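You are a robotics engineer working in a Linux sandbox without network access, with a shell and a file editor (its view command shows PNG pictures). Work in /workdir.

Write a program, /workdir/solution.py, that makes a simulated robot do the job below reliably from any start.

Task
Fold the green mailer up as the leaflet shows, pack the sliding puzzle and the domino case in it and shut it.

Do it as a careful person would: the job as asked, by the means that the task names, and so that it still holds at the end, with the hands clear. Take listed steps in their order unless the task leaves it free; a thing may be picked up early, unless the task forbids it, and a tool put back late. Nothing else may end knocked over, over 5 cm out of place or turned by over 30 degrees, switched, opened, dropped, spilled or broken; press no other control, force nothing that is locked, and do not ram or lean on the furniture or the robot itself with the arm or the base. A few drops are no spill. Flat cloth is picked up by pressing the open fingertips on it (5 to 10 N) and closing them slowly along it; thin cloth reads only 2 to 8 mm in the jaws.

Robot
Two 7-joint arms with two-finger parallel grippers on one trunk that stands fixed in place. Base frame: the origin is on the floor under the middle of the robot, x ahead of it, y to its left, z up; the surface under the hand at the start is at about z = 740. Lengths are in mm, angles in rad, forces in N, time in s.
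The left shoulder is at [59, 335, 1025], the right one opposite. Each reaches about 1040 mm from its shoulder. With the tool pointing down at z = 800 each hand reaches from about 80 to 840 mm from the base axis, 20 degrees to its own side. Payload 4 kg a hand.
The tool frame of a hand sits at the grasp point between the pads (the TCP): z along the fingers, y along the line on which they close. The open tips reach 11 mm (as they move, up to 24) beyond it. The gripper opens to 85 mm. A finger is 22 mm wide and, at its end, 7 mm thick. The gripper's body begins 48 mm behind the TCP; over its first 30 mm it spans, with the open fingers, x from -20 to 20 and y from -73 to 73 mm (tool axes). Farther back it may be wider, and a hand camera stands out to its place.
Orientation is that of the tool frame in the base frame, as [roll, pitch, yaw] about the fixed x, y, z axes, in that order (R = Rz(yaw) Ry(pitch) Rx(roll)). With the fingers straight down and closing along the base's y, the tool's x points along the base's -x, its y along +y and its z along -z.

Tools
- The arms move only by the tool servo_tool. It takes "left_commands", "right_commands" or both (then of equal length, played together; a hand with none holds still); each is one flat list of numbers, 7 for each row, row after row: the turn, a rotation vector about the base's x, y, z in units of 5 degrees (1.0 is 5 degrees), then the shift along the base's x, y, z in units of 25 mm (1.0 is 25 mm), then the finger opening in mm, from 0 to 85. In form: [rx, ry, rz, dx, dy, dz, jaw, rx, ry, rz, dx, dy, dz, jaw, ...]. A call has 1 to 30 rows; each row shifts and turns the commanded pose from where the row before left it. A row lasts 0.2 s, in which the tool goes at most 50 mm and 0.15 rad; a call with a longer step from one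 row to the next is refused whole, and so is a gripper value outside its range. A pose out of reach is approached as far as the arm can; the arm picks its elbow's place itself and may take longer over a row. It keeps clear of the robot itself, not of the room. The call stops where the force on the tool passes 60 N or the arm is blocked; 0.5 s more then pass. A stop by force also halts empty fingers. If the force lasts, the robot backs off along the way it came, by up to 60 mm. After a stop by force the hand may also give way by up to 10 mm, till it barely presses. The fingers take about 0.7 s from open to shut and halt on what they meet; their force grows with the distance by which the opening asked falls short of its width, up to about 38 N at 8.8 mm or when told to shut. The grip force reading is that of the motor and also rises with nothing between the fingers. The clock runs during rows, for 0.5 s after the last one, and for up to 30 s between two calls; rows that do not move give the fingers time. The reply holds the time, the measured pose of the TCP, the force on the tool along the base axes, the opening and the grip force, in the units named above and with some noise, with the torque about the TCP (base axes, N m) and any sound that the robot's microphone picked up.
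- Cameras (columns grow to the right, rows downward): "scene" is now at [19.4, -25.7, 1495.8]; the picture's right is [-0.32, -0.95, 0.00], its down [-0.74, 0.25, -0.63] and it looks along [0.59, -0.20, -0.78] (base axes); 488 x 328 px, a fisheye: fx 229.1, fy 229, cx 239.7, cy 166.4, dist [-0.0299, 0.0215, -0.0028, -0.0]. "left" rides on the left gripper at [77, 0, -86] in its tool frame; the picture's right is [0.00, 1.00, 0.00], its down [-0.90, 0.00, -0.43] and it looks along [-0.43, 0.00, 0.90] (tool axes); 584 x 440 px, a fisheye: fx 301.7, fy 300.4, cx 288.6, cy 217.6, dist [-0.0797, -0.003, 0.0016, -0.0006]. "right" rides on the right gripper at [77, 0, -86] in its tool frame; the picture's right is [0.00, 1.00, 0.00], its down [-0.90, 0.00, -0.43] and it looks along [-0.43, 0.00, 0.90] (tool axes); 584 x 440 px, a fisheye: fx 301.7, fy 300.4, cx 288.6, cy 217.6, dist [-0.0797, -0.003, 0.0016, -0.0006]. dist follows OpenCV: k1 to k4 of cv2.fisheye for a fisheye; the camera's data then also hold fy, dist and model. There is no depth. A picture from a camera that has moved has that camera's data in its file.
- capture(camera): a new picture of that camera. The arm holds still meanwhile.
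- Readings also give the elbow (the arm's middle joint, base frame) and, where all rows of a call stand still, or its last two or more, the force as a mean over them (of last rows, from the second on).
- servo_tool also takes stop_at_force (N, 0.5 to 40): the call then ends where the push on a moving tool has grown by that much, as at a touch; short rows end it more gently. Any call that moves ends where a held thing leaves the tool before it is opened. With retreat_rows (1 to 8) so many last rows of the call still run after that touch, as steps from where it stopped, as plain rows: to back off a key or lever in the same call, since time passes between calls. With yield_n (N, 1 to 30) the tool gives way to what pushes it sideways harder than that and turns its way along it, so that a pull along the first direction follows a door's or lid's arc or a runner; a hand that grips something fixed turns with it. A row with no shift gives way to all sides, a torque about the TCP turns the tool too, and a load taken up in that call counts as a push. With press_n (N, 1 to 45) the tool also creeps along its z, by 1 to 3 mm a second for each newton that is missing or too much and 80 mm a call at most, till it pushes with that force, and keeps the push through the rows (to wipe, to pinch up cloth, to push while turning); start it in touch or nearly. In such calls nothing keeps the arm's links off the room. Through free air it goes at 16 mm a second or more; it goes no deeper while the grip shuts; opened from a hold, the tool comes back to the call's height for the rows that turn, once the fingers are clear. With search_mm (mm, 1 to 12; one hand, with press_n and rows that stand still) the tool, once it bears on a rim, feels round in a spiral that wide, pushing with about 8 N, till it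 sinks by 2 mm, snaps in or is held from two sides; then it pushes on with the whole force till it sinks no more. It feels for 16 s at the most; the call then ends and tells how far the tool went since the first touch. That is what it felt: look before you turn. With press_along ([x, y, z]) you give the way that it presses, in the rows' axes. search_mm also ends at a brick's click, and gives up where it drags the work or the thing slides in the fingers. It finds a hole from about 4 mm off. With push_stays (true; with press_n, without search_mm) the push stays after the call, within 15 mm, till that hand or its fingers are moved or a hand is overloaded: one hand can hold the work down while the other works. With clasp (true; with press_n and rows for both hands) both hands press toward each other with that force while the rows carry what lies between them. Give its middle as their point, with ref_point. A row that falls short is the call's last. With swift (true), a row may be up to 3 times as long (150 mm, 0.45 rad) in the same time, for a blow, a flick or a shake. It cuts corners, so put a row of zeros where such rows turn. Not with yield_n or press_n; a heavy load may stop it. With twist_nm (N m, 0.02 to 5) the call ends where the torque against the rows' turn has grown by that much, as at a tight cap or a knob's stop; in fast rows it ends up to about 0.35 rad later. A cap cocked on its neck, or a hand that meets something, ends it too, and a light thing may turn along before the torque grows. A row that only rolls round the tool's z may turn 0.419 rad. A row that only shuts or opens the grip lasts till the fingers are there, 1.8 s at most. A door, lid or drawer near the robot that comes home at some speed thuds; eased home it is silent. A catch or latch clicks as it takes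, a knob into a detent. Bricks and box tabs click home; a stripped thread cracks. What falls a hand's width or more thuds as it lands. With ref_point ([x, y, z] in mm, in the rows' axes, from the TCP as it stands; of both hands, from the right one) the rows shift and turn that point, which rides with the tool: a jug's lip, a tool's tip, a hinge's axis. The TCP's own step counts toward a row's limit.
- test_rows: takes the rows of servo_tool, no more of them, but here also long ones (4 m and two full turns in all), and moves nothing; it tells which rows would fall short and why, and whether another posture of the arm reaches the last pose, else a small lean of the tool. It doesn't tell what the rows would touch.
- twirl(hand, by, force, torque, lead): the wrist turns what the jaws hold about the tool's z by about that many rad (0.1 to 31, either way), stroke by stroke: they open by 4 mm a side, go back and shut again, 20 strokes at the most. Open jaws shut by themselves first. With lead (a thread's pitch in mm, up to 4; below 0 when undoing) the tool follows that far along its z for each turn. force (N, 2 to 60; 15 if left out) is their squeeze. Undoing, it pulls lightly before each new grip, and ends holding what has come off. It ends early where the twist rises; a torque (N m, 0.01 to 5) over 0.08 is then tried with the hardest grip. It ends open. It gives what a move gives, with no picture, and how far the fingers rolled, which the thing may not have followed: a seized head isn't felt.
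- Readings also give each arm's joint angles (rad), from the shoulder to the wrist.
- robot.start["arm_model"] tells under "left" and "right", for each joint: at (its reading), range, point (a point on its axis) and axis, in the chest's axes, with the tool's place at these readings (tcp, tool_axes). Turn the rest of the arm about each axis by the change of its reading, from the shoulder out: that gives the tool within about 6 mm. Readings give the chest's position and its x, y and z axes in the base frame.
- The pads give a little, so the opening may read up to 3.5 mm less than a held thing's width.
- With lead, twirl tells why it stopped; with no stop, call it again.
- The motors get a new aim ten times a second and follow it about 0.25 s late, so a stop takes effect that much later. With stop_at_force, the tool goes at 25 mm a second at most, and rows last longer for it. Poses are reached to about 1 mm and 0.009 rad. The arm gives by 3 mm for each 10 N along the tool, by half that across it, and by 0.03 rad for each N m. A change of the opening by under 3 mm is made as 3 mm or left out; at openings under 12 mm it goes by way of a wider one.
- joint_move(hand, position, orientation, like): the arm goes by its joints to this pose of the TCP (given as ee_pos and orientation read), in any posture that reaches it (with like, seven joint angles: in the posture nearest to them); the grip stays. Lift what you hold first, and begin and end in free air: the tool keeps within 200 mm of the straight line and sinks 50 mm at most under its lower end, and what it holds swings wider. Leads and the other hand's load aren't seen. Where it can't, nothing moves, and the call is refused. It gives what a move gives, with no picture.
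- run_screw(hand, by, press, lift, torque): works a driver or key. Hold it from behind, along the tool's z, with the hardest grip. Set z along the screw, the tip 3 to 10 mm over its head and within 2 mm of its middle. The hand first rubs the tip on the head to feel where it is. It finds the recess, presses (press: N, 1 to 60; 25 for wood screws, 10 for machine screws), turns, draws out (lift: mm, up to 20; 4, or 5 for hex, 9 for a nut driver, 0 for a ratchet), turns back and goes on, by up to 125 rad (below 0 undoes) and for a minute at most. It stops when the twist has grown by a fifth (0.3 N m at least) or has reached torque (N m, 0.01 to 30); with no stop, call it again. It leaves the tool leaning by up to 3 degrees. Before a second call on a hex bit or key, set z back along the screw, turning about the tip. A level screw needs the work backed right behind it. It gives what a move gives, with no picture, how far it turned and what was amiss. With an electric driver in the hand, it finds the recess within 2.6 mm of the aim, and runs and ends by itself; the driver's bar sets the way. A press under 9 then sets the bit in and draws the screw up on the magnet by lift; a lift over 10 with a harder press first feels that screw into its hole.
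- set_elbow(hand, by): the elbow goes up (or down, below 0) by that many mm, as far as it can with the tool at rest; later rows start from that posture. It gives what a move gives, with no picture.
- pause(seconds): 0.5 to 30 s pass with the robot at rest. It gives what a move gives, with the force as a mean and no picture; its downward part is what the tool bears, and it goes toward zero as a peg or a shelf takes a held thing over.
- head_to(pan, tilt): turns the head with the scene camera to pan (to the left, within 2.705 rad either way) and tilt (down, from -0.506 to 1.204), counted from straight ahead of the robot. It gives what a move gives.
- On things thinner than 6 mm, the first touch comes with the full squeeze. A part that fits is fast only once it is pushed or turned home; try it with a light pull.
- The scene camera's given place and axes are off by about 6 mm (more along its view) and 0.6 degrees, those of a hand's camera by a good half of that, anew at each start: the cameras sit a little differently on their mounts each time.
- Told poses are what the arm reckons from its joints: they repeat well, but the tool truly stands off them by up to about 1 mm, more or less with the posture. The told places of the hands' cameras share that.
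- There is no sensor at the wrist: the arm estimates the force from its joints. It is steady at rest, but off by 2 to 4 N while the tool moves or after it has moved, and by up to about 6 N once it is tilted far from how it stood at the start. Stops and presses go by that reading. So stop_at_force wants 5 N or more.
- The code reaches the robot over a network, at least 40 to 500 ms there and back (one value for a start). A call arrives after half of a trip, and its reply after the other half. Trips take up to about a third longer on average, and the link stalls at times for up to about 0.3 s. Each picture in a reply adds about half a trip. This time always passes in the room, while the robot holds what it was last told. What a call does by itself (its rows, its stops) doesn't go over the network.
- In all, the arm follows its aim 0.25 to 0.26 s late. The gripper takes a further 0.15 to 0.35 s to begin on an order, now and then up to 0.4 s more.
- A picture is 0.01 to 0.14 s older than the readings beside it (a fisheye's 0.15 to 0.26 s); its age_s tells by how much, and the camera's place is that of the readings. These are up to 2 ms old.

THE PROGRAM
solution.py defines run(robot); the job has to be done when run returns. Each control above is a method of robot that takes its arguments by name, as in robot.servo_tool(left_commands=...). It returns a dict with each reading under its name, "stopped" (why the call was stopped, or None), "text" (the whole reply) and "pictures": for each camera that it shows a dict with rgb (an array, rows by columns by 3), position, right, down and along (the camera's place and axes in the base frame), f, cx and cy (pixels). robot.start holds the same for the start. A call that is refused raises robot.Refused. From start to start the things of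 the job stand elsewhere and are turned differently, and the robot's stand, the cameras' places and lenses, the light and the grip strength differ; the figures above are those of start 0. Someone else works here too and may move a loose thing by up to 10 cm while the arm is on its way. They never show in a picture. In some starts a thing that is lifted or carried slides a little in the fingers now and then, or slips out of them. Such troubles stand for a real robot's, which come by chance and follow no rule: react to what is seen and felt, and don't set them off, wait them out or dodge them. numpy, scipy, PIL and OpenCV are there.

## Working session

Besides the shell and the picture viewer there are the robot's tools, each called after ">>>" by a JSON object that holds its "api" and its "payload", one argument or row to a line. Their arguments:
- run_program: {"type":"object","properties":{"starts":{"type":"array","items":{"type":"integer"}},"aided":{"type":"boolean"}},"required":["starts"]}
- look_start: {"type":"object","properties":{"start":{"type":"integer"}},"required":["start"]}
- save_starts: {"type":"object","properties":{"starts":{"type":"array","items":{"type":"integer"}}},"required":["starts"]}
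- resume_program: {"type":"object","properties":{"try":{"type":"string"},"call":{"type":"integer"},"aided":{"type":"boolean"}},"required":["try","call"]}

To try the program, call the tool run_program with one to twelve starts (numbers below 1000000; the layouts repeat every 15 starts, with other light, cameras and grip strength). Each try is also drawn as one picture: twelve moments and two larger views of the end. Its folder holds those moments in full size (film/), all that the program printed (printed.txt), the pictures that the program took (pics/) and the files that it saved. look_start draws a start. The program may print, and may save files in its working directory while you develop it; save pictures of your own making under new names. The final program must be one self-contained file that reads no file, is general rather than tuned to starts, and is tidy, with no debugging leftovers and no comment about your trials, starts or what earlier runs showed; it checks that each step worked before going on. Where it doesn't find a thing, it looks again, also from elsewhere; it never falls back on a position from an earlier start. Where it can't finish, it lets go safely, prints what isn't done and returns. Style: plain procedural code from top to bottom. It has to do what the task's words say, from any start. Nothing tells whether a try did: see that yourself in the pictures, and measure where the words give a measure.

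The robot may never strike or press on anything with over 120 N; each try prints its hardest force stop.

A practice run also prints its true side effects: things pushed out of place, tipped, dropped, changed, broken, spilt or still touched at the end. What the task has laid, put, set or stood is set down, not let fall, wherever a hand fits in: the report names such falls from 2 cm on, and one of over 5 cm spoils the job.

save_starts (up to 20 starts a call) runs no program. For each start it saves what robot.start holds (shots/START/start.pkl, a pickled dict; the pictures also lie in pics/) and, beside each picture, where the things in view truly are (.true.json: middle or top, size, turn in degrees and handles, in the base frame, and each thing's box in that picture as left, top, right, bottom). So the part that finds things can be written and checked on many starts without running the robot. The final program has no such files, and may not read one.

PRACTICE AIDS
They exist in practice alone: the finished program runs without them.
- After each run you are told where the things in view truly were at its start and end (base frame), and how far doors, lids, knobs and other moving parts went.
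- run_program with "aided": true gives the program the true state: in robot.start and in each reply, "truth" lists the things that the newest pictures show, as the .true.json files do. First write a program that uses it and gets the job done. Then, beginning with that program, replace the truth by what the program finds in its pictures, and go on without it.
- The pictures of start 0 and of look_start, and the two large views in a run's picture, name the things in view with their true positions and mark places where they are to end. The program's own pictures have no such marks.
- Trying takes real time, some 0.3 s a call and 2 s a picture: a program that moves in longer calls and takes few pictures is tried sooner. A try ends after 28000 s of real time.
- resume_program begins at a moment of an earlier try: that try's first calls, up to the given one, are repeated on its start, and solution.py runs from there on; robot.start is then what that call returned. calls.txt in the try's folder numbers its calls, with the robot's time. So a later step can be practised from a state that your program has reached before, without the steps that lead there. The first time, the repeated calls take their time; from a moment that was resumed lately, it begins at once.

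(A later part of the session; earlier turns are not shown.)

View /workdir/v/all_left.png

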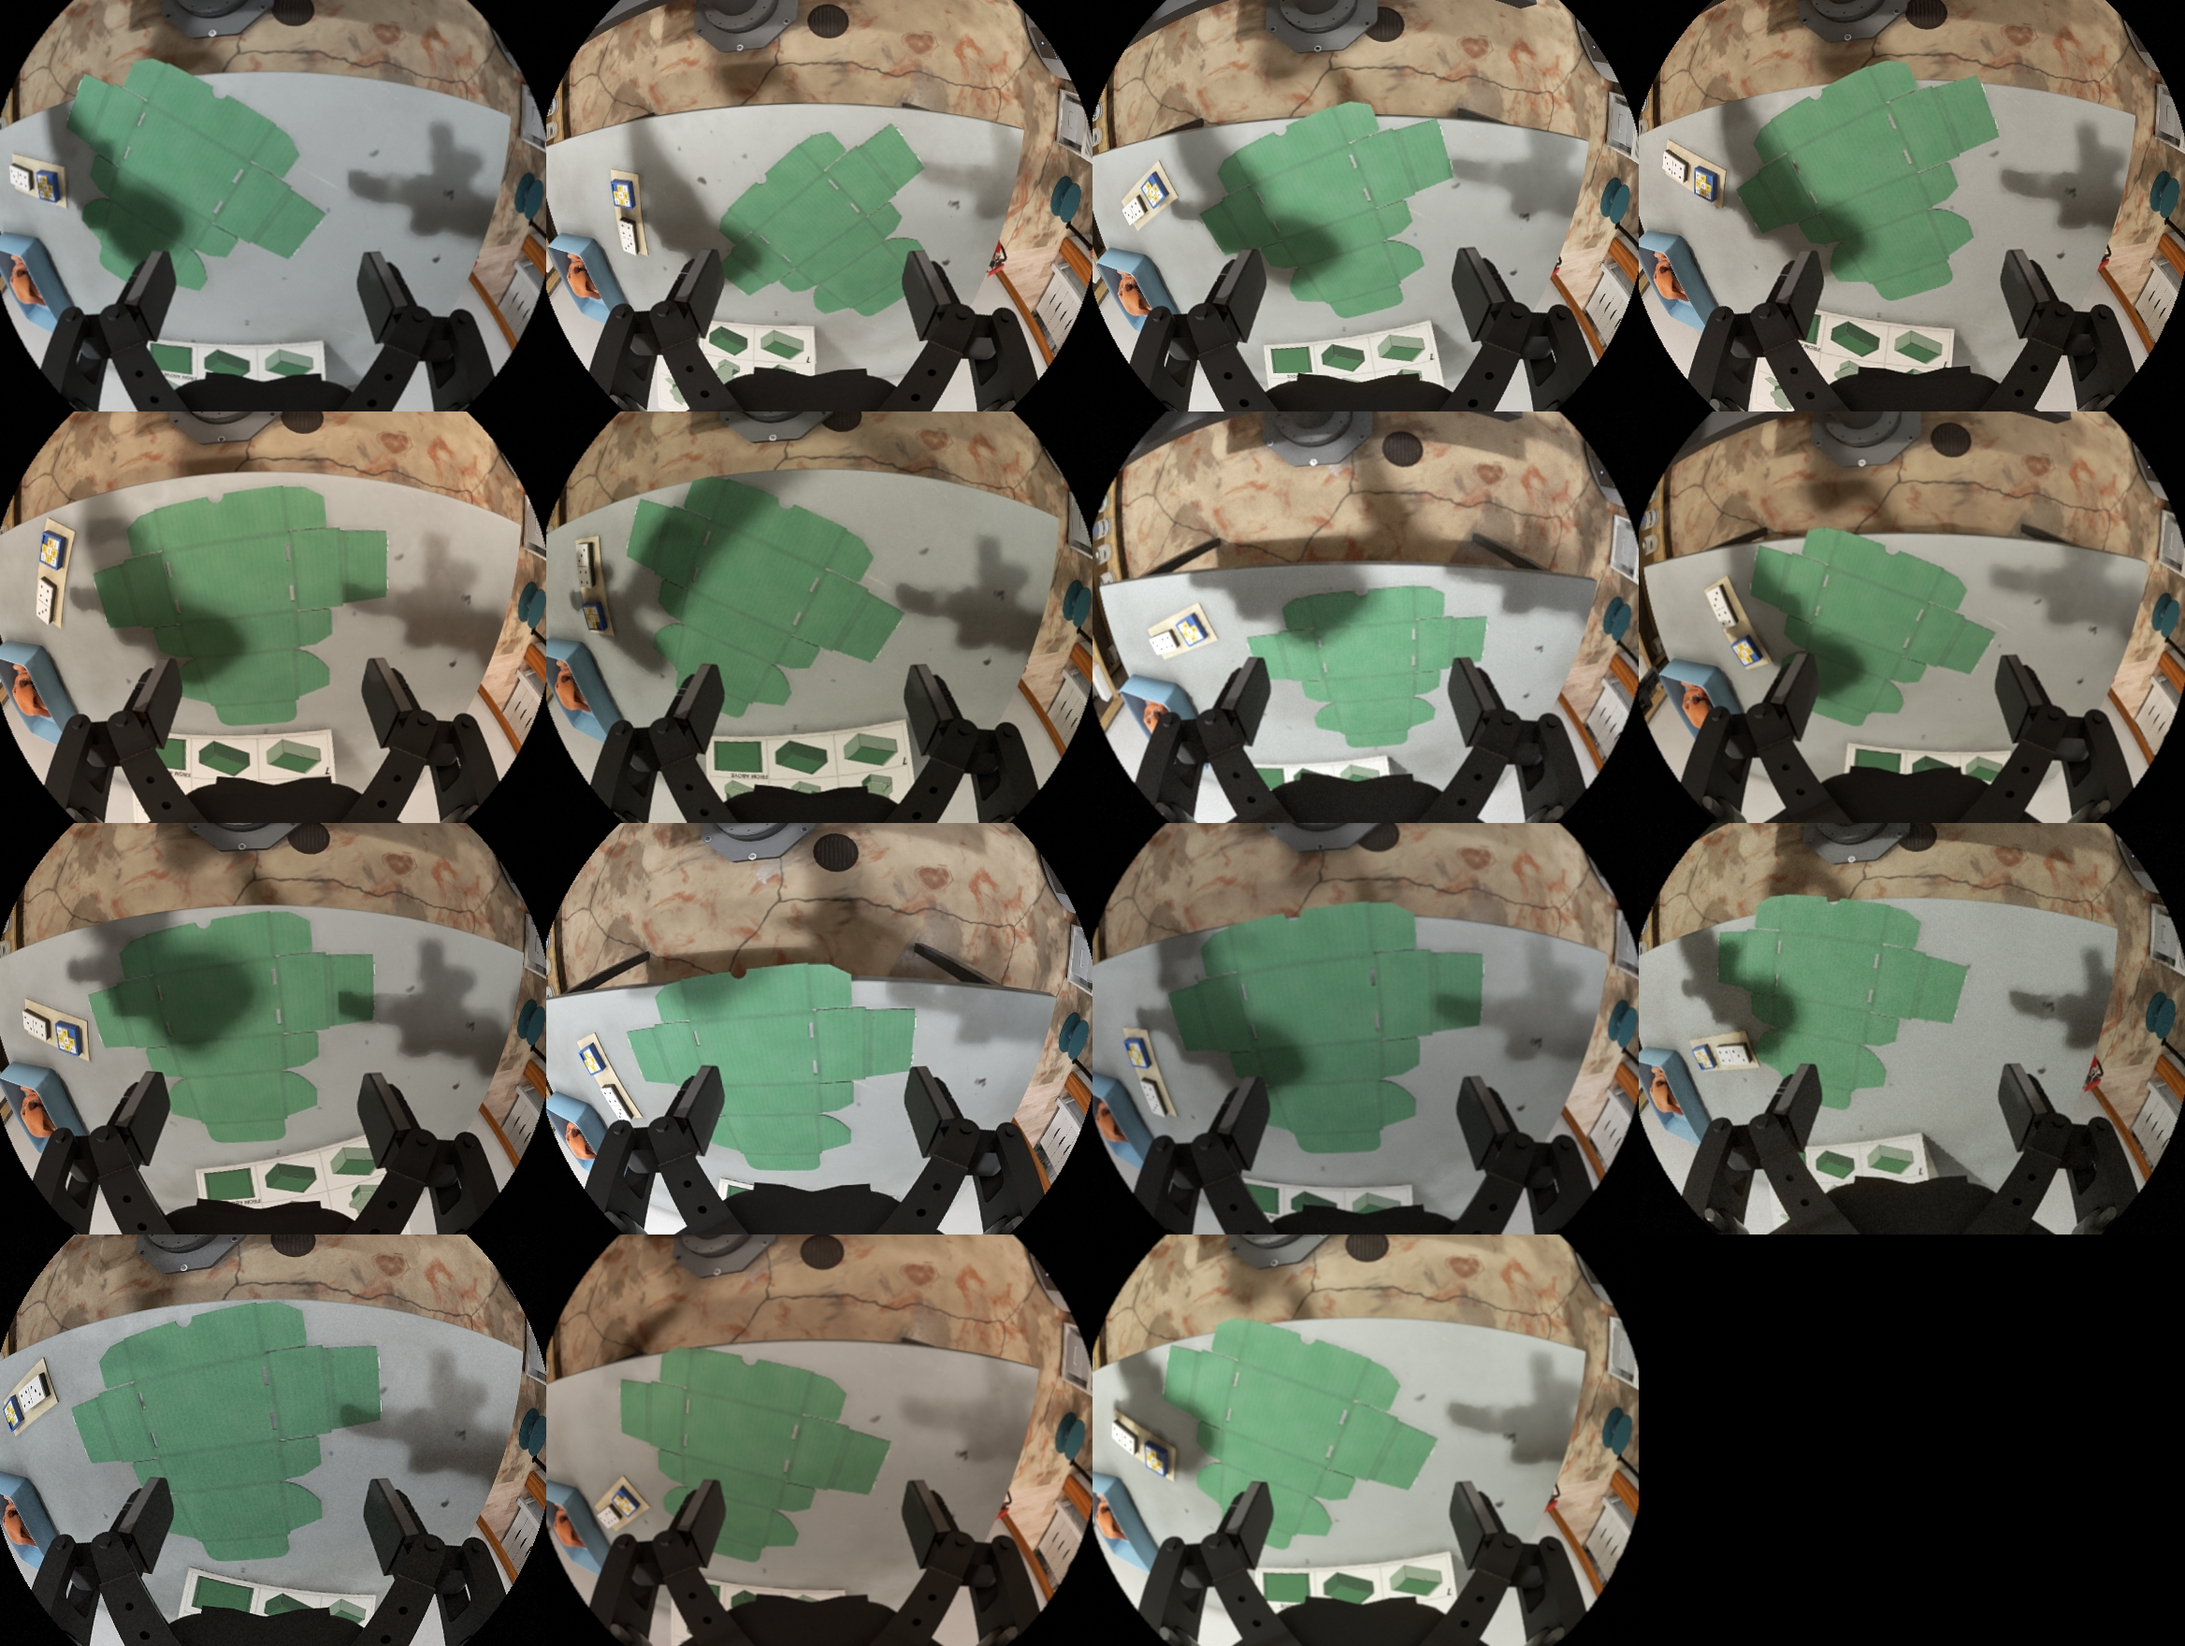

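```bash
cd /workdir && cat > lib0.py <<'E'
import numpy as np, cv2
from scipy.spatial.transform import Rotation as Rot
np.set_printoptions(precision=1, suppress=True, linewidth=200)
DOWN=np.diag([-1.0,1.0,-1.0])
def Rx(a): return Rot.from_euler('x',a,degrees=True).as_matrix()
def Ry(a): return Rot.from_euler('y',a,degrees=True).as_matrix()
def Rz(a): return Rot.from_euler('z',a,degrees=True).as_matrix()
class S: pass
def init(robot):
    S.robot=robot; S.r=robot.start
    S.cmd={h:pose(h) for h in ('left','right')}
    S.jaw={h:min(85,S.r[h+'_opening']) for h in ('left','right')}
def pose(h):
    return np.array(S.r[h+'_ee_pos'],float), Rot.from_euler('xyz',S.r[h+'_orientation']).as_matrix()
def show(tag=''):
    r=S.r
    print(tag,'t',r['t'],'stop',r['stopped'])
    for h in ('left','right'):
        print('   ',h,r[h+'_ee_pos'],r[h+'_orientation'],'F',r[h+'_ft_force'],'op',r[h+'_opening'],r[h+'_finger_force'])
def move(h,p,R=None,jaw=None,step=45,**kw):
    p0,R0=pose(h)
    R=R0 if R is None else R
    if jaw is not None: S.jaw[h]=jaw
    d=np.array(p,float)-p0; w=Rot.from_matrix(R@R0.T).as_rotvec()
    n=max(1,int(np.ceil(max(np.linalg.norm(d)/step,np.linalg.norm(w)/0.14))))
    row=list(np.degrees(w)/5/n)+list(d/25/n)+[S.jaw[h]]
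    while n>0:
        k=min(n,30); n-=k
        S.r=S.robot.servo_tool(**{h+'_commands':[float(x) for x in row*k]},**kw)
        if S.r['stopped']: break
    return S.r
E
cat lib0.py > solution.py; cat >> solution.py <<'E'
def run(robot):
    init(robot)
    move('right',[495,-330,1010])
    r=move('left',[700,230,900],Ry(-35)@DOWN); print(r['text']); print(r.keys(), r['pictures'].keys())
    r=robot.capture(camera='left'); print(r['text'])
    r=move('left',[760,230,880],Ry(-35)@DOWN); show()
    robot.capture(camera='left')
    r=move('left',[590,84,950],Ry(25)@DOWN); show()
    robot.capture(camera='left')
    r=move('left',[620,30,900],Ry(25)@DOWN); show()
    robot.capture(camera='left')
    r=move('left',[500,300,1000],DOWN,jaw=0); show()
    robot.capture(camera='left')
    robot.capture(camera='scene')
E
```

```text
(no output)
```

>>> {"api": "run_program", "payload": {
  "starts": [0],
  "aided": true
}}

```text
start 0: the program ran to its end; ended at 12 s after 12 calls; force stops 0; side effects: none; picture: runs/002_start0/film.png
truly, at the start (base frame, mm): green mailer middle [533.0, 84.0, 741.0], turned -123.0 degrees; sliding puzzle middle [554.0, -200.0, 754.0], turned 170.0 degrees; green mailer inside top [536.0, 82.0, 743.0], turned -123.0 degrees; domino case middle [528.0, -302.0, 754.0], turned 163.0 degrees; order board middle [540.0, -253.0, 742.0], turned 166.0 degrees; green mailer left front ear middle [521.0, 221.0, 741.0], turned to -0.0 degrees (shut 90.0, open 0.0); green mailer front wall middle [461.0, 131.0, 741.0], turned to 0.0 degrees (shut 90.0, open 0.0); green mailer left outer wall middle [598.0, 184.0, 741.0], turned to -0.0 degrees (shut 90.0, open 0.0); green mailer left wall top middle [617.0, 214.0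, 741.0], turned to 0.0 degrees (shut 90.0, open 0.0); green mailer left inner wall middle [636.0, 242.0, 741.0], turned to 0.0 degrees (shut 90.0, open 0.0); green mailer right inner wall middle [430.0, -75.0, 741.0], turned to 0.0 degrees (shut 90.0, open 0.0); green mailer right back ear middle [544.0, -54.0, 741.0], turned to 0.0 degrees (shut 90.0, open 0.0); green mailer right lid wing middle [621.0, -93.0, 741.0], turned to 0.0 degrees (shut 90.0, open 0.0); green mailer right wall top middle [448.0, -46.0, 741.0], turned to 0.0 degrees (shut 90.0, open 0.0); green mailer left back ear middle [663.0, 129.0, 741.0], turned to 0.0 degrees (shut 90.0, open 0.0); green mailer right front ear middle [402.0, 39.0, 741.0], turned to -0.0 degrees (shut 90.0, open 0.0)
truly, at the end (base frame, mm): green mailer middle [533.0, 84.0, 741.0], turned -123.0 degrees; sliding puzzle middle [554.0, -200.0, 754.0], turned 170.0 degrees; green mailer inside top [536.0, 82.0, 743.0], turned -123.0 degrees; domino case middle [528.0, -302.0, 754.0], turned 163.0 degrees; green mailer left front ear middle [521.0, 221.0, 741.0], turned to -0.0 degrees (shut 90.0, open 0.0); order board middle [540.0, -253.0, 742.0], turned 166.0 degrees; green mailer left wall top middle [617.0, 214.0, 741.0], turned to 0.0 degrees (shut 90.0, open 0.0); green mailer left inner wall middle [636.0, 242.0, 741.0], turned to 0.0 degrees (shut 90.0, open 0.0); green mailer left outer wall middle [598.0, 184.0, 741.0], turned to -0.0 degrees (shut 90.0, open 0.0); green mailer front wall middle [461.0, 131.0, 741.0], turned to 0.0 degrees (shut 90.0, open 0.0); green mailer left back ear middle [663.0, 129.0, 741.0], turned to 0.0 degrees (shut 90.0, open 0.0); green mailer right inner wall middle [430.0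, -75.0, 741.0], turned to 0.0 degrees (shut 90.0, open 0.0); green mailer right lid wing middle [621.0, -93.0, 741.0], turned to 0.0 degrees (shut 90.0, open 0.0); green mailer right front ear middle [402.0, 39.0, 741.0], turned to -0.0 degrees (shut 90.0, open 0.0); green mailer back wall middle [605.0, 37.0, 741.0], turned to -0.0 degrees (shut 90.0, open 0.0); green mailer right back ear middle [544.0, -54.0, 741.0], turned to 0.0 degrees (shut 90.0, open 0.0)
truly, parts that move: green mailer left front ear turns from 90 (shut) to 0 (open) degrees: -0 at the start, -0 to -0 on the way, -0 at the end; green mailer front wall turns from 90 (shut) to 0 (open) degrees: 0 at the start, 0 to 0 on the way, 0 at the end; green mailer left outer wall turns from 90 (shut) to 0 (open) degrees: -0 at the start, -0 to -0 on the way, -0 at the end; green mailer left wall top turns from 90 (shut) to 0 (open) degrees: 0 at the start, 0 to 0 on the way, 0 at the end; green mailer left inner wall turns from 90 (shut) to 0 (open) degrees: 0 at the start, 0 to 0 on the way, 0 at the end; green mailer right inner wall turns from 90 (shut) to 0 (open) degrees: 0 at the start, 0 to 0 on the way, 0 at the end; green mailer right back ear turns from 90 (shut) to 0 (open) degrees: 0 at the start, 0 to 0 on the way, 0 at the end; green mailer right lid wing turns from 90 (shut) to 0 (open) degrees: 0 at the start, 0 to 0 on the way, 0 at the end
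t: 3.2
left_ee_pos: [700.0, 229.9, 900.1]
left_orientation: [3.138, 0.607, 3.138]
left_ft_force: [-3.5, -1.5, 2.3]
left_wrist_torque: [0.1, -0.14, 0.21]
left_opening: 85.2
left_finger_force: 0.0
left_joint angles: [0.04, 0.639, -0.264, 1.693, 0.915, 0.346, 2.142]
left_elbow: [309.2, 325.9, 1364.0]
right_ee_pos: [495.1, -330.4, 1010.0]
right_orientation: [3.141, 0.002, 3.141]
right_ft_force: [0.5, -0.8, 0.9]
right_wrist_torque: [0.14, 0.12, 0.03]
right_opening: 85.2
right_finger_force: 0.1
right_joint angles: [-0.7, 0.574, -1.141, 1.546, 0.531, 1.361, 2.651]
right_elbow: [225.1, -481.1, 1380.9]
left joints allow a turn about the tool's z of: [1.222, -6.283]
chest position: [-0.1, 0.2, 1025.0]
chest axes: [[1.0, 0.0, 0.0], [0.0, 1.0, 0.0], [0.0, 0.0, 1.0]]
head pan, tilt: [-0.328, 0.892]
dict_keys(['stopped', 'text', 't', 'left_ee_pos', 'left_orientation', 'left_ft_force', 'left_wrist_torque', 'left_opening', 'left_finger_force', 'left_joint angles', 'left_elbow', 'right_ee_pos', 'right_orientation', 'right_ft_force', 'right_wrist_torque', 'right_opening', 'right_finger_force', 'right_joint angles', 'right_elbow', "left joints allow a turn about the tool's z of", 'chest position', 'chest axes', 'head pan, tilt', 'truth', 'pictures']) dict_keys([])
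taken
 t 4.4 stop None
    left [760.4, 229.6, 879.7] [-3.14, 0.614, -3.136] F [-2.7, -1.5, 1.6] op 85.2 0.1
    right [495.1, -330.4, 1010.0] [3.141, 0.002, 3.141] F [0.9, -1.0, 0.2] op 85.2 0.1
 t 7.9 stop None
    left [588.6, 85.5, 951.5] [-3.128, -0.41, 3.135] F [-0.7, -0.5, -0.6] op 85.2 0.1
    right [495.2, -330.2, 1010.0] [3.141, 0.002, 3.141] F [0.9, -0.5, 0.0] op 85.2 0.1
 t 8.9 stop None
    left [588.4, 85.2, 951.7] [-3.128, -0.409, 3.136] F [-0.8, -0.6, -0.5] op 85.2 0.0
    right [495.2, -330.3, 1010.0] [3.141, 0.002, 3.141] F [0.8, -0.6, -0.1] op 85.2 0.0
 t 11.2 stop None
    left [499.6, 301.1, 1000.3] [-3.138, 0.002, 3.142] F [-1.2, -0.3, -0.3] op 0.0 29.5
    right [495.1, -330.3, 1010.1] [3.141, 0.002, 3.141] F [-0.2, -1.3, -0.8] op 85.2 0.0
```

```bash
cd /workdir && ls -R runs/002_start0 | head -60; cat runs/002_start0/calls.txt | cut -c1-300
```

```text
runs/002_start0:
calls.txt
film
film.png
pics
printed.txt
solution.py

runs/002_start0/film:
00_0s.png
01_0s.png
02_8s.png
03_8s.png
04_8s.png
05_8s.png
06_11s.png
07_11s.png
08_11s.png
09_11s.png
10_12s.png
11_12s.png

runs/002_start0/pics:
000_left.json
000_left.png
000_right.json
000_right.png
000_scene.json
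000_scene.png
003_left.json
003_left.png
005_left.json
005_left.png
008_left.json
008_left.png
010_left.json
010_left.png
012_left.json
012_left.png
013_scene.json
013_scene.png
1 1.2 s servo_tool
2 3.2 s servo_tool
3 3.3 s capture
4 4.4 s servo_tool
5 4.5 s capture
6 7.9 s servo_tool
7 8.0 s capture
8 8.9 s servo_tool
9 9.0 s capture
10 11.2 s servo_tool
11 11.3 s capture
12 11.5 s capture
```

View /workdir/runs/002_start0/film.png

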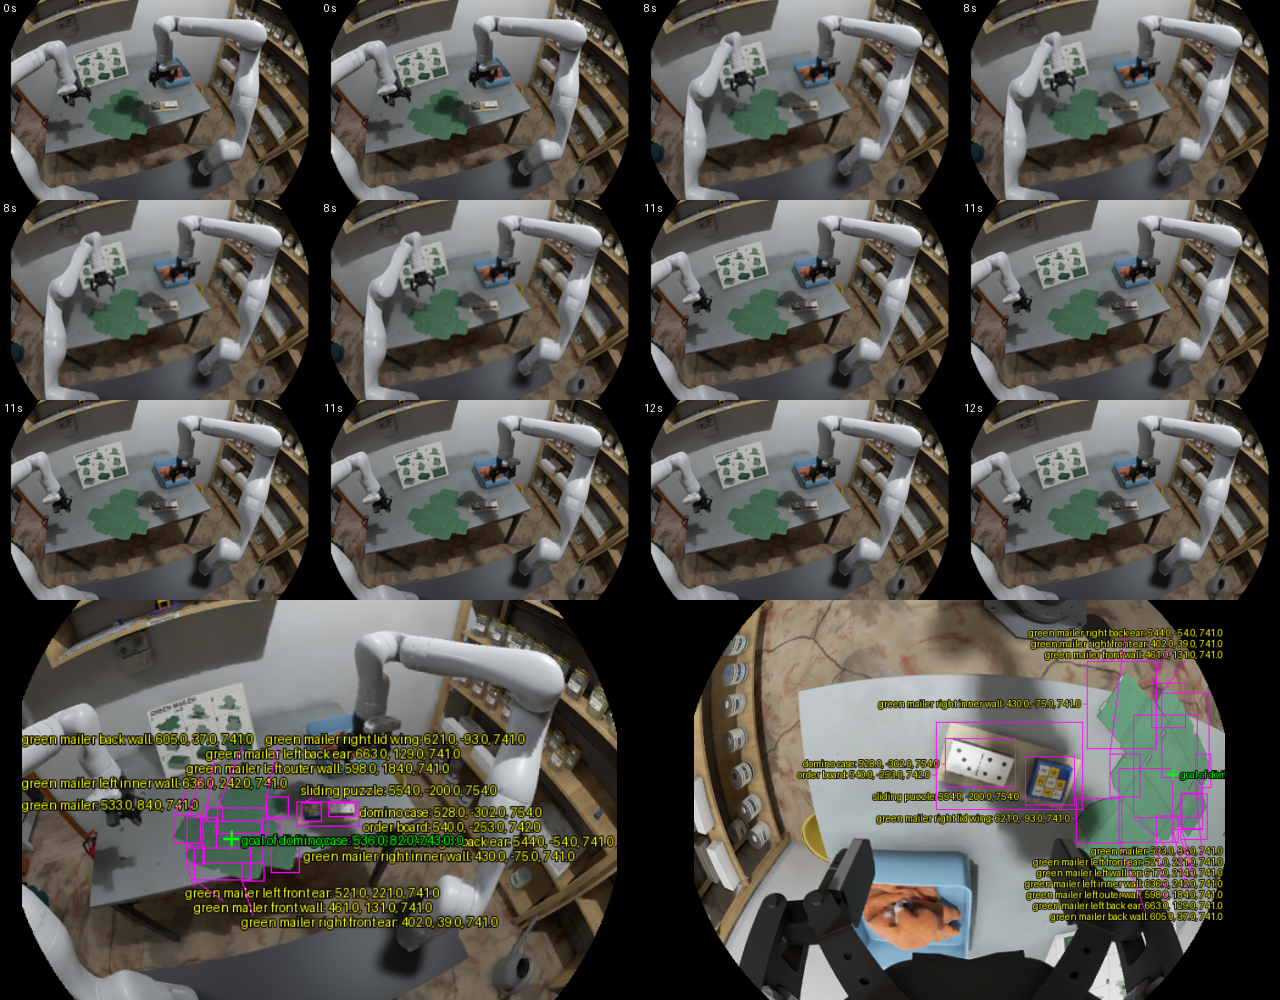

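```bash
cd /workdir && python3 -c "
import cv2, numpy as np
d='runs/002_start0/pics/'
a=cv2.imread(d+'003_left.png');b=cv2.imread(d+'005_left.png')
cv2.imwrite('v/a.png',cv2.resize(np.hstack([a[::-1,::-1],b[::-1,::-1]]),None,fx=1.7,fy=1.7,interpolation=cv2.INTER_CUBIC))
a=cv2.imread(d+'008_left.png');b=cv2.imread(d+'012_left.png')
cv2.imwrite('v/b.png',cv2.resize(np.hstack([a[::-1,::-1],b[::-1,::-1]]),None,fx=1.5,fy=1.5,interpolation=cv2.INTER_CUBIC))
"
```

```text
(no output)
```

View /workdir/v/a.png

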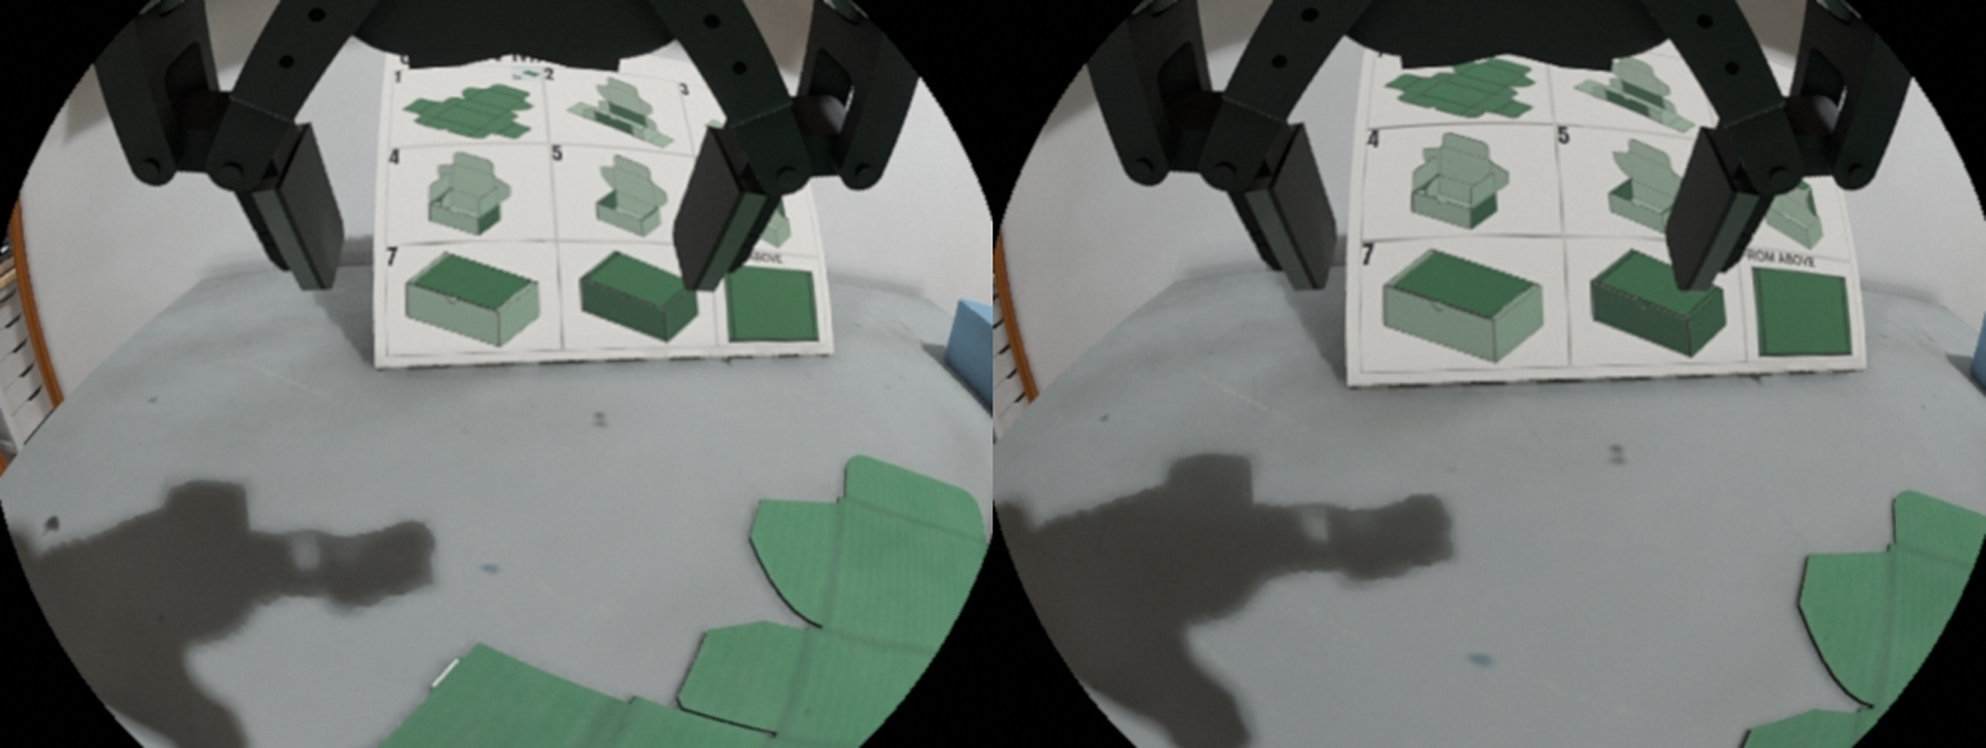

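View /workdir/v/b.png

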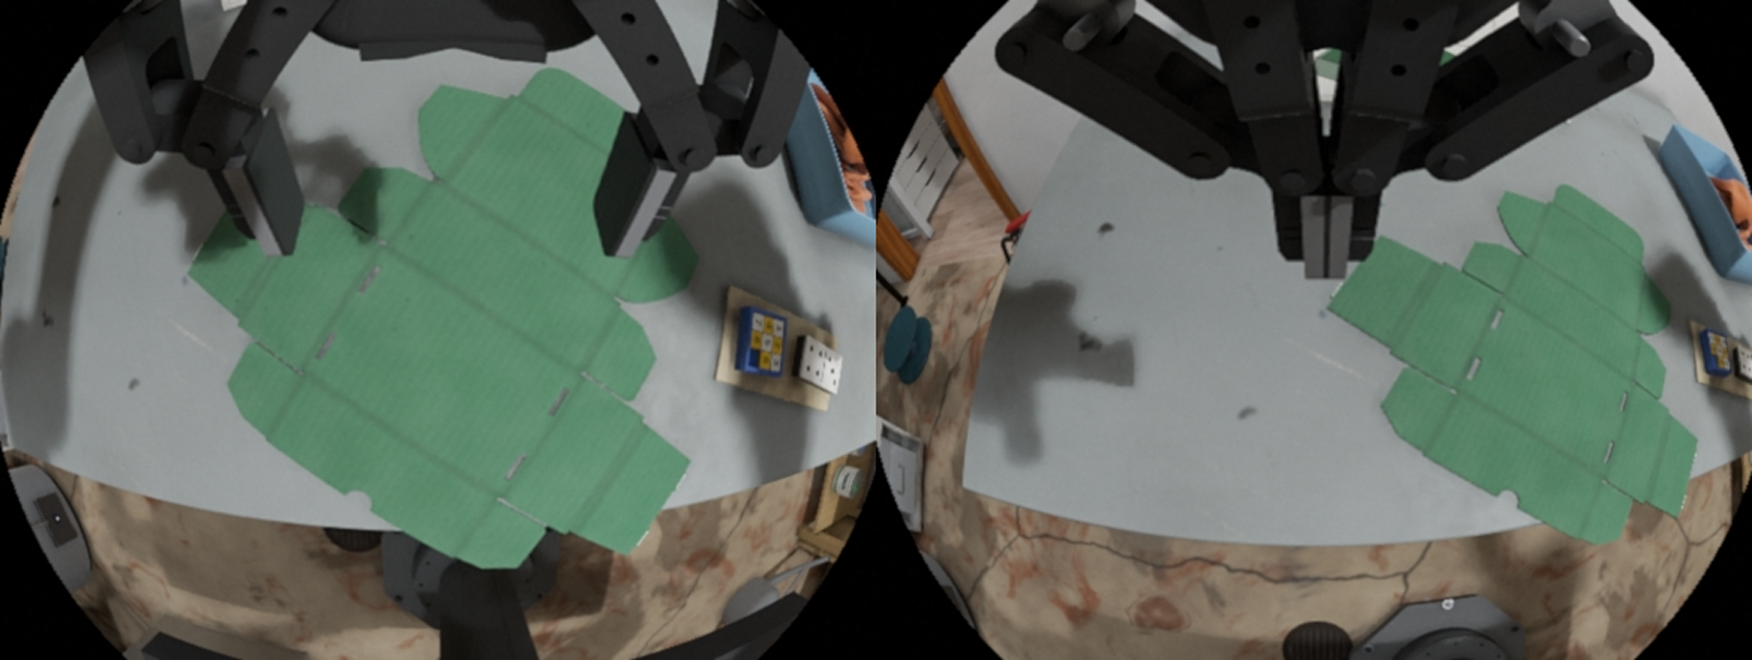

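```bash
cd /workdir && cat lib0.py > solution.py; cat >> solution.py <<'E'
def run(robot):
    init(robot)
    move('right',[495,-330,1010])
    r=move('left',[760,180,1060],Ry(-35)@DOWN); show()
    r=robot.capture(camera='left')
    r=move('left',[880,180,1030],Ry(-35)@DOWN); show()
    robot.capture(camera='left')
    r=move('left',[880,100,1030],Ry(-35)@DOWN); show()
    robot.capture(camera='left')
    move('left',[700,150,1000],DOWN)
    c=np.array([533,84,740.]); Q=Rz(-33)
    for off in [(0,0),(0,130),(0,-130),(170,0),(-70,100),(170,100)]:
        r=move('left',c+Q@np.array([off[0]+50,off[1],110]),Q@Ry(12)@DOWN); show()
        robot.capture(camera='left')
E
```

```text
(no output)
```

>>> {"api": "run_program", "payload": {
  "starts": [0]
}}

```text
start 0: the program ran to its end; ended at 26 s after 20 calls; force stops 0; side effects: none; picture: runs/003_start0/film.png
truly, at the start (base frame, mm): green mailer middle [533.0, 84.0, 741.0], turned -123.0 degrees; sliding puzzle middle [554.0, -200.0, 754.0], turned 170.0 degrees; green mailer inside top [536.0, 82.0, 743.0], turned -123.0 degrees; domino case middle [528.0, -302.0, 754.0], turned 163.0 degrees; order board middle [540.0, -253.0, 742.0], turned 166.0 degrees; green mailer left front ear middle [521.0, 221.0, 741.0], turned to -0.0 degrees (shut 90.0, open 0.0); green mailer front wall middle [461.0, 131.0, 741.0], turned to 0.0 degrees (shut 90.0, open 0.0); green mailer left outer wall middle [598.0, 184.0, 741.0], turned to -0.0 degrees (shut 90.0, open 0.0); green mailer left wall top middle [617.0, 214.0, 741.0], turned to 0.0 degrees (shut 90.0, open 0.0); green mailer left inner wall middle [636.0, 242.0, 741.0], turned to 0.0 degrees (shut 90.0, open 0.0); green mailer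 right inner wall middle [430.0, -75.0, 741.0], turned to 0.0 degrees (shut 90.0, open 0.0); green mailer right back ear middle [544.0, -54.0, 741.0], turned to 0.0 degrees (shut 90.0, open 0.0); green mailer right lid wing middle [621.0, -93.0, 741.0], turned to 0.0 degrees (shut 90.0, open 0.0); green mailer right wall top middle [448.0, -46.0, 741.0], turned to 0.0 degrees (shut 90.0, open 0.0); green mailer left back ear middle [663.0, 129.0, 741.0], turned to 0.0 degrees (shut 90.0, open 0.0); green mailer right front ear middle [402.0, 39.0, 741.0], turned to -0.0 degrees (shut 90.0, open 0.0)
truly, at the end (base frame, mm): green mailer middle [533.0, 84.0, 741.0], turned -123.0 degrees; sliding puzzle middle [554.0, -200.0, 754.0], turned 170.0 degrees; green mailer inside top [536.0, 82.0, 743.0], turned -123.0 degrees; domino case middle [528.0, -302.0, 754.0], turned 163.0 degrees; green mailer left back ear middle [663.0, 129.0, 741.0], turned to 0.0 degrees (shut 90.0, open 0.0); green mailer left lid wing middle [731.0, 75.0, 741.0], turned to 0.0 degrees (shut 90.0, open 0.0); green mailer left outer wall middle [598.0, 184.0, 741.0], turned to -0.0 degrees (shut 90.0, open 0.0); green mailer back wall middle [605.0, 37.0, 741.0], turned to -0.0 degrees (shut 90.0, open 0.0); green mailer left wall top middle [617.0, 214.0, 741.0], turned to 0.0 degrees (shut 90.0, open 0.0); green mailer left inner wall middle [636.0, 242.0, 741.0], turned to 0.0 degrees (shut 90.0, open 0.0); green mailer lid middle [676.0, -9.0, 741.0], turned to -0.0 degrees (shut 90.0, open 0.0); green mailer left front ear middle [521.0, 221.0, 741.0], turned to -0.0 degrees (shut 90.0, open 0.0); green mailer tuck flap middle [743.0, -53.0, 741.0], turned to -0.0 degrees (shut 90.0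, open 0.0); green mailer front wall middle [461.0, 131.0, 741.0], turned to 0.0 degrees (shut 90.0, open 0.0); green mailer right back ear middle [544.0, -54.0, 741.0], turned to 0.0 degrees (shut 90.0, open 0.0); green mailer right lid wing middle [621.0, -93.0, 741.0], turned to 0.0 degrees (shut 90.0, open 0.0)
truly, parts that move: green mailer left front ear turns from 90 (shut) to 0 (open) degrees: -0 at the start, -0 to -0 on the way, -0 at the end; green mailer front wall turns from 90 (shut) to 0 (open) degrees: 0 at the start, 0 to 0 on the way, 0 at the end; green mailer left outer wall turns from 90 (shut) to 0 (open) degrees: -0 at the start, -0 to -0 on the way, -0 at the end; green mailer left wall top turns from 90 (shut) to 0 (open) degrees: 0 at the start, 0 to 0 on the way, 0 at the end; green mailer left inner wall turns from 90 (shut) to 0 (open) degrees: 0 at the start, 0 to 0 on the way, 0 at the end; green mailer right inner wall turns from 90 (shut) to 0 (open) degrees: 0 at the start, 0 to 0 on the way, 0 at the end; green mailer right back ear turns from 90 (shut) to 0 (open) degrees: 0 at the start, 0 to 0 on the way, 0 at the end; green mailer right lid wing turns from 90 (shut) to 0 (open) degrees: 0 at the start, 0 to 0 on the way, 0 at the end
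 t 3.0 stop None
    left [759.9, 179.5, 1059.8] [3.14, 0.607, -3.139] F [-4.2, -1.0, 2.2] op 85.2 0.0
    right [494.7, -330.7, 1010.1] [3.141, 0.002, 3.141] F [1.6, -1.7, 0.1] op 85.2 0.1
 t 4.5 stop None
    left [880.3, 180.2, 1030.3] [3.142, 0.609, -3.14] F [-3.4, -2.2, 1.4] op 85.2 0.1
    right [494.7, -330.7, 1010.2] [3.141, 0.002, 3.141] F [0.8, -2.2, -0.4] op 85.2 0.1
 t 6.4 stop None
    left [880.7, 101.5, 1029.8] [3.142, 0.616, 3.138] F [-4.9, -1.8, 1.9] op 85.2 0.1
    right [495.0, -330.2, 1009.9] [3.141, 0.002, 3.141] F [1.7, -1.3, 0.7] op 85.2 0.0
 t 10.8 stop None
    left [575.2, 55.2, 850.0] [-3.141, -0.211, 2.571] F [-1.7, 0.2, 0.1] op 85.2 0.1
    right [494.9, -330.3, 1009.9] [3.141, 0.002, 3.141] F [0.8, 0.6, 0.2] op 85.2 0.0
 t 13.1 stop None
    left [645.4, 164.9, 851.6] [3.141, -0.21, 2.564] F [-1.7, 0.1, -0.8] op 85.2 0.1
    right [494.9, -330.3, 1009.9] [3.141, 0.002, 3.141] F [0.9, 0.0, -0.1] op 85.2 0.0
 t 15.8 stop None
    left [504.6, -51.1, 848.9] [3.14, -0.209, 2.566] F [-1.3, 0.1, -0.4] op 85.2 0.0
    right [494.9, -330.2, 1010.0] [3.141, 0.002, 3.141] F [1.4, -0.1, 1.0] op 85.2 0.0
 t 18.6 stop None
    left [601.0, -44.3, 848.8] [-3.141, -0.209, 2.564] F [-0.2, 0.3, 0.0] op 85.2 0.1
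    right [494.9, -330.3, 1009.9] [3.141, 0.002, 3.141] F [1.3, 0.5, 1.7] op 85.2 0.3
 t 21.8 stop None
    left [570.5, 178.3, 849.7] [-3.142, -0.209, 2.566] F [-0.7, 0.5, 0.5] op 85.2 0.1
    right [494.9, -330.4, 1009.9] [3.141, 0.002, 3.141] F [1.7, -0.6, 1.3] op 85.2 0.0
 t 26.1 stop None
    left [663.1, 119.1, 849.7] [-3.14, -0.209, 2.564] F [-0.9, -0.8, -1.4] op 85.2 0.0
    right [495.0, -330.6, 1009.9] [3.141, 0.002, 3.141] F [1.5, -0.9, 2.2] op 85.2 0.1
```

```bash
cd /workdir && ls runs/003_start0/pics/*.png && python3 -c "
import cv2, numpy as np
d='runs/003_start0/pics/'
a=cv2.imread(d+'003_left.png');b=cv2.imread(d+'005_left.png');c=cv2.imread(d+'007_left.png')
cv2.imwrite('v/a.png',cv2.resize(np.hstack([b[::-1,::-1][40:400,120:480],c[::-1,::-1][40:400,100:460]]),None,fx=2.7,fy=2.7,interpolation=cv2.INTER_CUBIC))
"
```

```text
runs/003_start0/pics/000_left.png
runs/003_start0/pics/000_right.png
runs/003_start0/pics/000_scene.png
runs/003_start0/pics/003_left.png
runs/003_start0/pics/005_left.png
runs/003_start0/pics/008_left.png
runs/003_start0/pics/011_left.png
runs/003_start0/pics/014_left.png
runs/003_start0/pics/016_left.png
runs/003_start0/pics/019_left.png
runs/003_start0/pics/021_left.png
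runs/003_start0/pics/024_left.png[ WARN:0@0.021] global loadsave.cpp:275 findDecoder imread_('runs/003_start0/pics/007_left.png'): can't open/read file: check file path/integrity
Traceback (most recent call last):
  File "<string>", line 5, in <module>
    cv2.imwrite('v/a.png',cv2.resize(np.hstack([b[::-1,::-1][40:400,120:480],c[::-1,::-1][40:400,100:460]]),None,fx=2.7,fy=2.7,interpolation=cv2.INTER_CUBIC))
                                                                             ~^^^^^^^^^^^
TypeError: 'NoneType' object is not subscriptable
```

View /workdir/v/a.png

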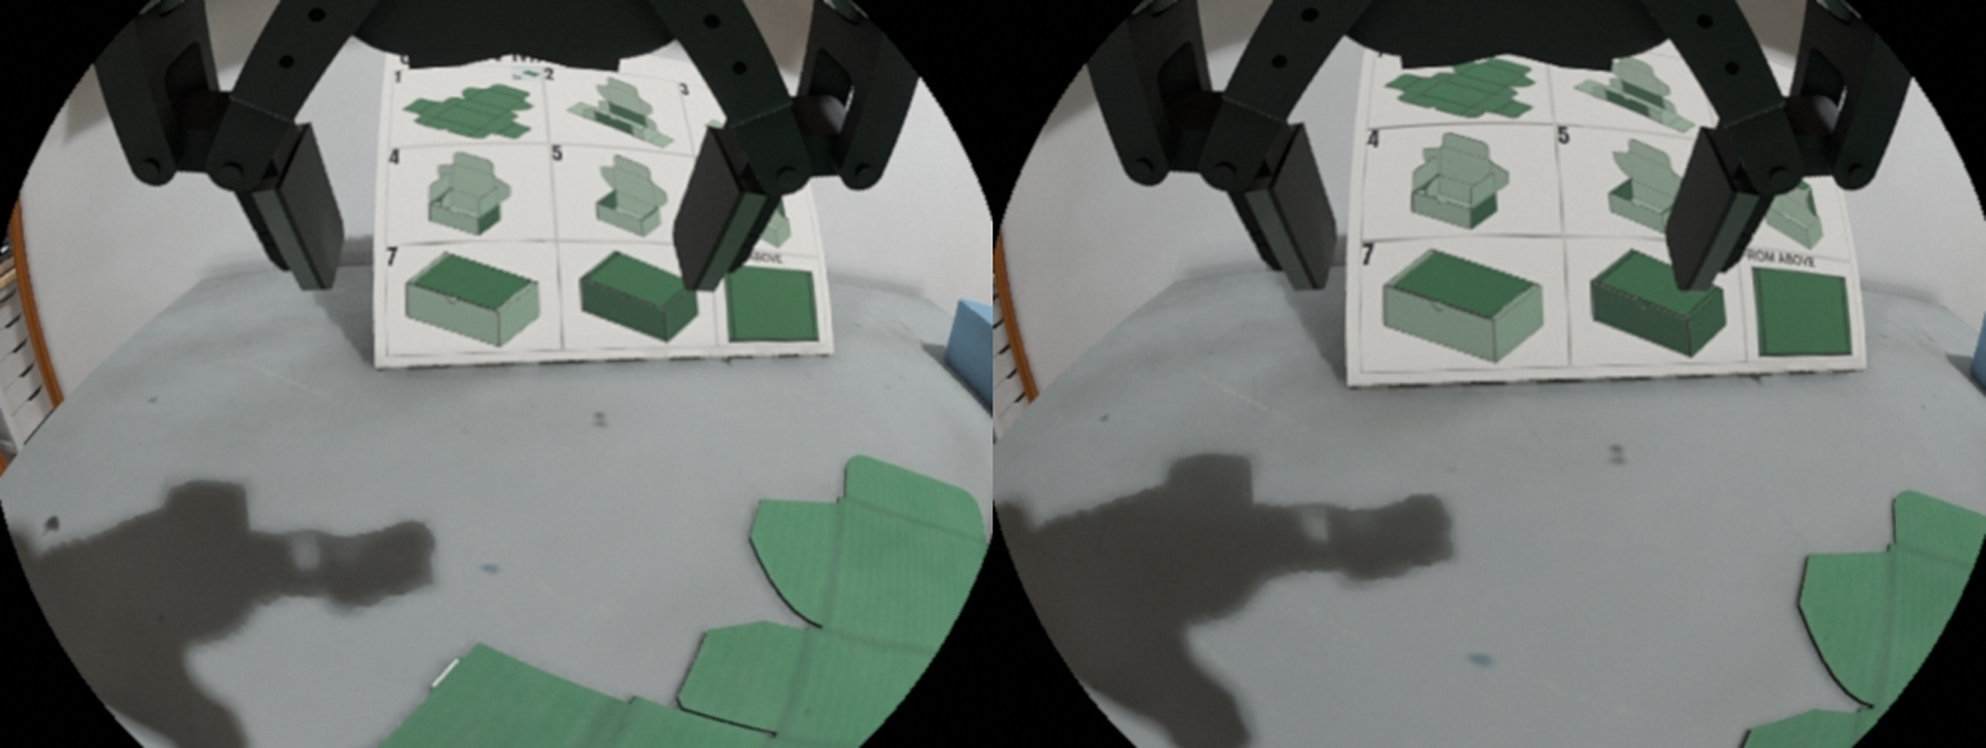

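```bash
cd /workdir && cat > vis.py <<'E'
import numpy as np, cv2, json
def load(path):
    c=json.load(open(path[:-4]+'.json')); c={k:(np.array(v) if isinstance(v,list) else v) for k,v in c.items()}
    c['rgb']=cv2.imread(path)[:,:,::-1].copy(); return c
def project(c,P):
    d=np.asarray(P,float)-c['position']
    x,y,z=d@c['right'],d@c['down'],d@c['along']
    r=np.hypot(x,y)+1e-9; t=np.arctan2(r,z); k=c['dist']
    td=t*(1+k[0]*t**2+k[1]*t**4+k[2]*t**6+k[3]*t**8)
    return np.stack([c['cx']+c['f']*td*x/r,c['cy']+c['fy']*td*y/r],-1)
def plane(c,O,U,V,ur,vr,s):
    u=np.arange(ur[0],ur[1],1/s); v=np.arange(vr[1],vr[0],-1/s)
    P=np.array(O)+u[None,:,None]*np.array(U)+v[:,None,None]*np.array(V)
    q=project(c,P).astype(np.float32)
    return cv2.remap(c['rgb'],q[...,0],q[...,1],cv2.INTER_CUBIC)
E
python3 -c "
import cv2, numpy as np
from vis import *
d='runs/003_start0/pics/'
b=cv2.imread(d+'005_left.png');c=cv2.imread(d+'008_left.png')
cv2.imwrite('v/a.png',cv2.resize(np.hstack([b[::-1,::-1][40:400,120:480],c[::-1,::-1][40:400,100:460]]),None,fx=2.7,fy=2.7,interpolation=cv2.INTER_CUBIC))
c=load('runs/002_start0/pics/008_left.png')
a=np.radians(-123); U=[np.cos(a),np.sin(a),0];V=[-np.sin(a),np.cos(a),0]
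im=plane(c,[533,84,743],U,V,(-240,240),(-140,300),3)[:,:,::-1].copy()
for u in range(-240,240,20):
    cv2.line(im,((u+240)*3,0),((u+240)*3,1320),(0,0,0),1) if u%100==0 else None; cv2.putText(im,str(u),((u+240)*3,12),0,0.4,(0,0,255))
for v in range(-140,300,20):
    cv2.line(im,(0,(300-v)*3),(1440,(300-v)*3),(0,0,0),1) if v%100==0 else None; cv2.putText(im,str(v),(0,(300-v)*3),0,0.4,(0,0,255))
cv2.imwrite('v/b.png',im)
"
```

```text
(no output)
```

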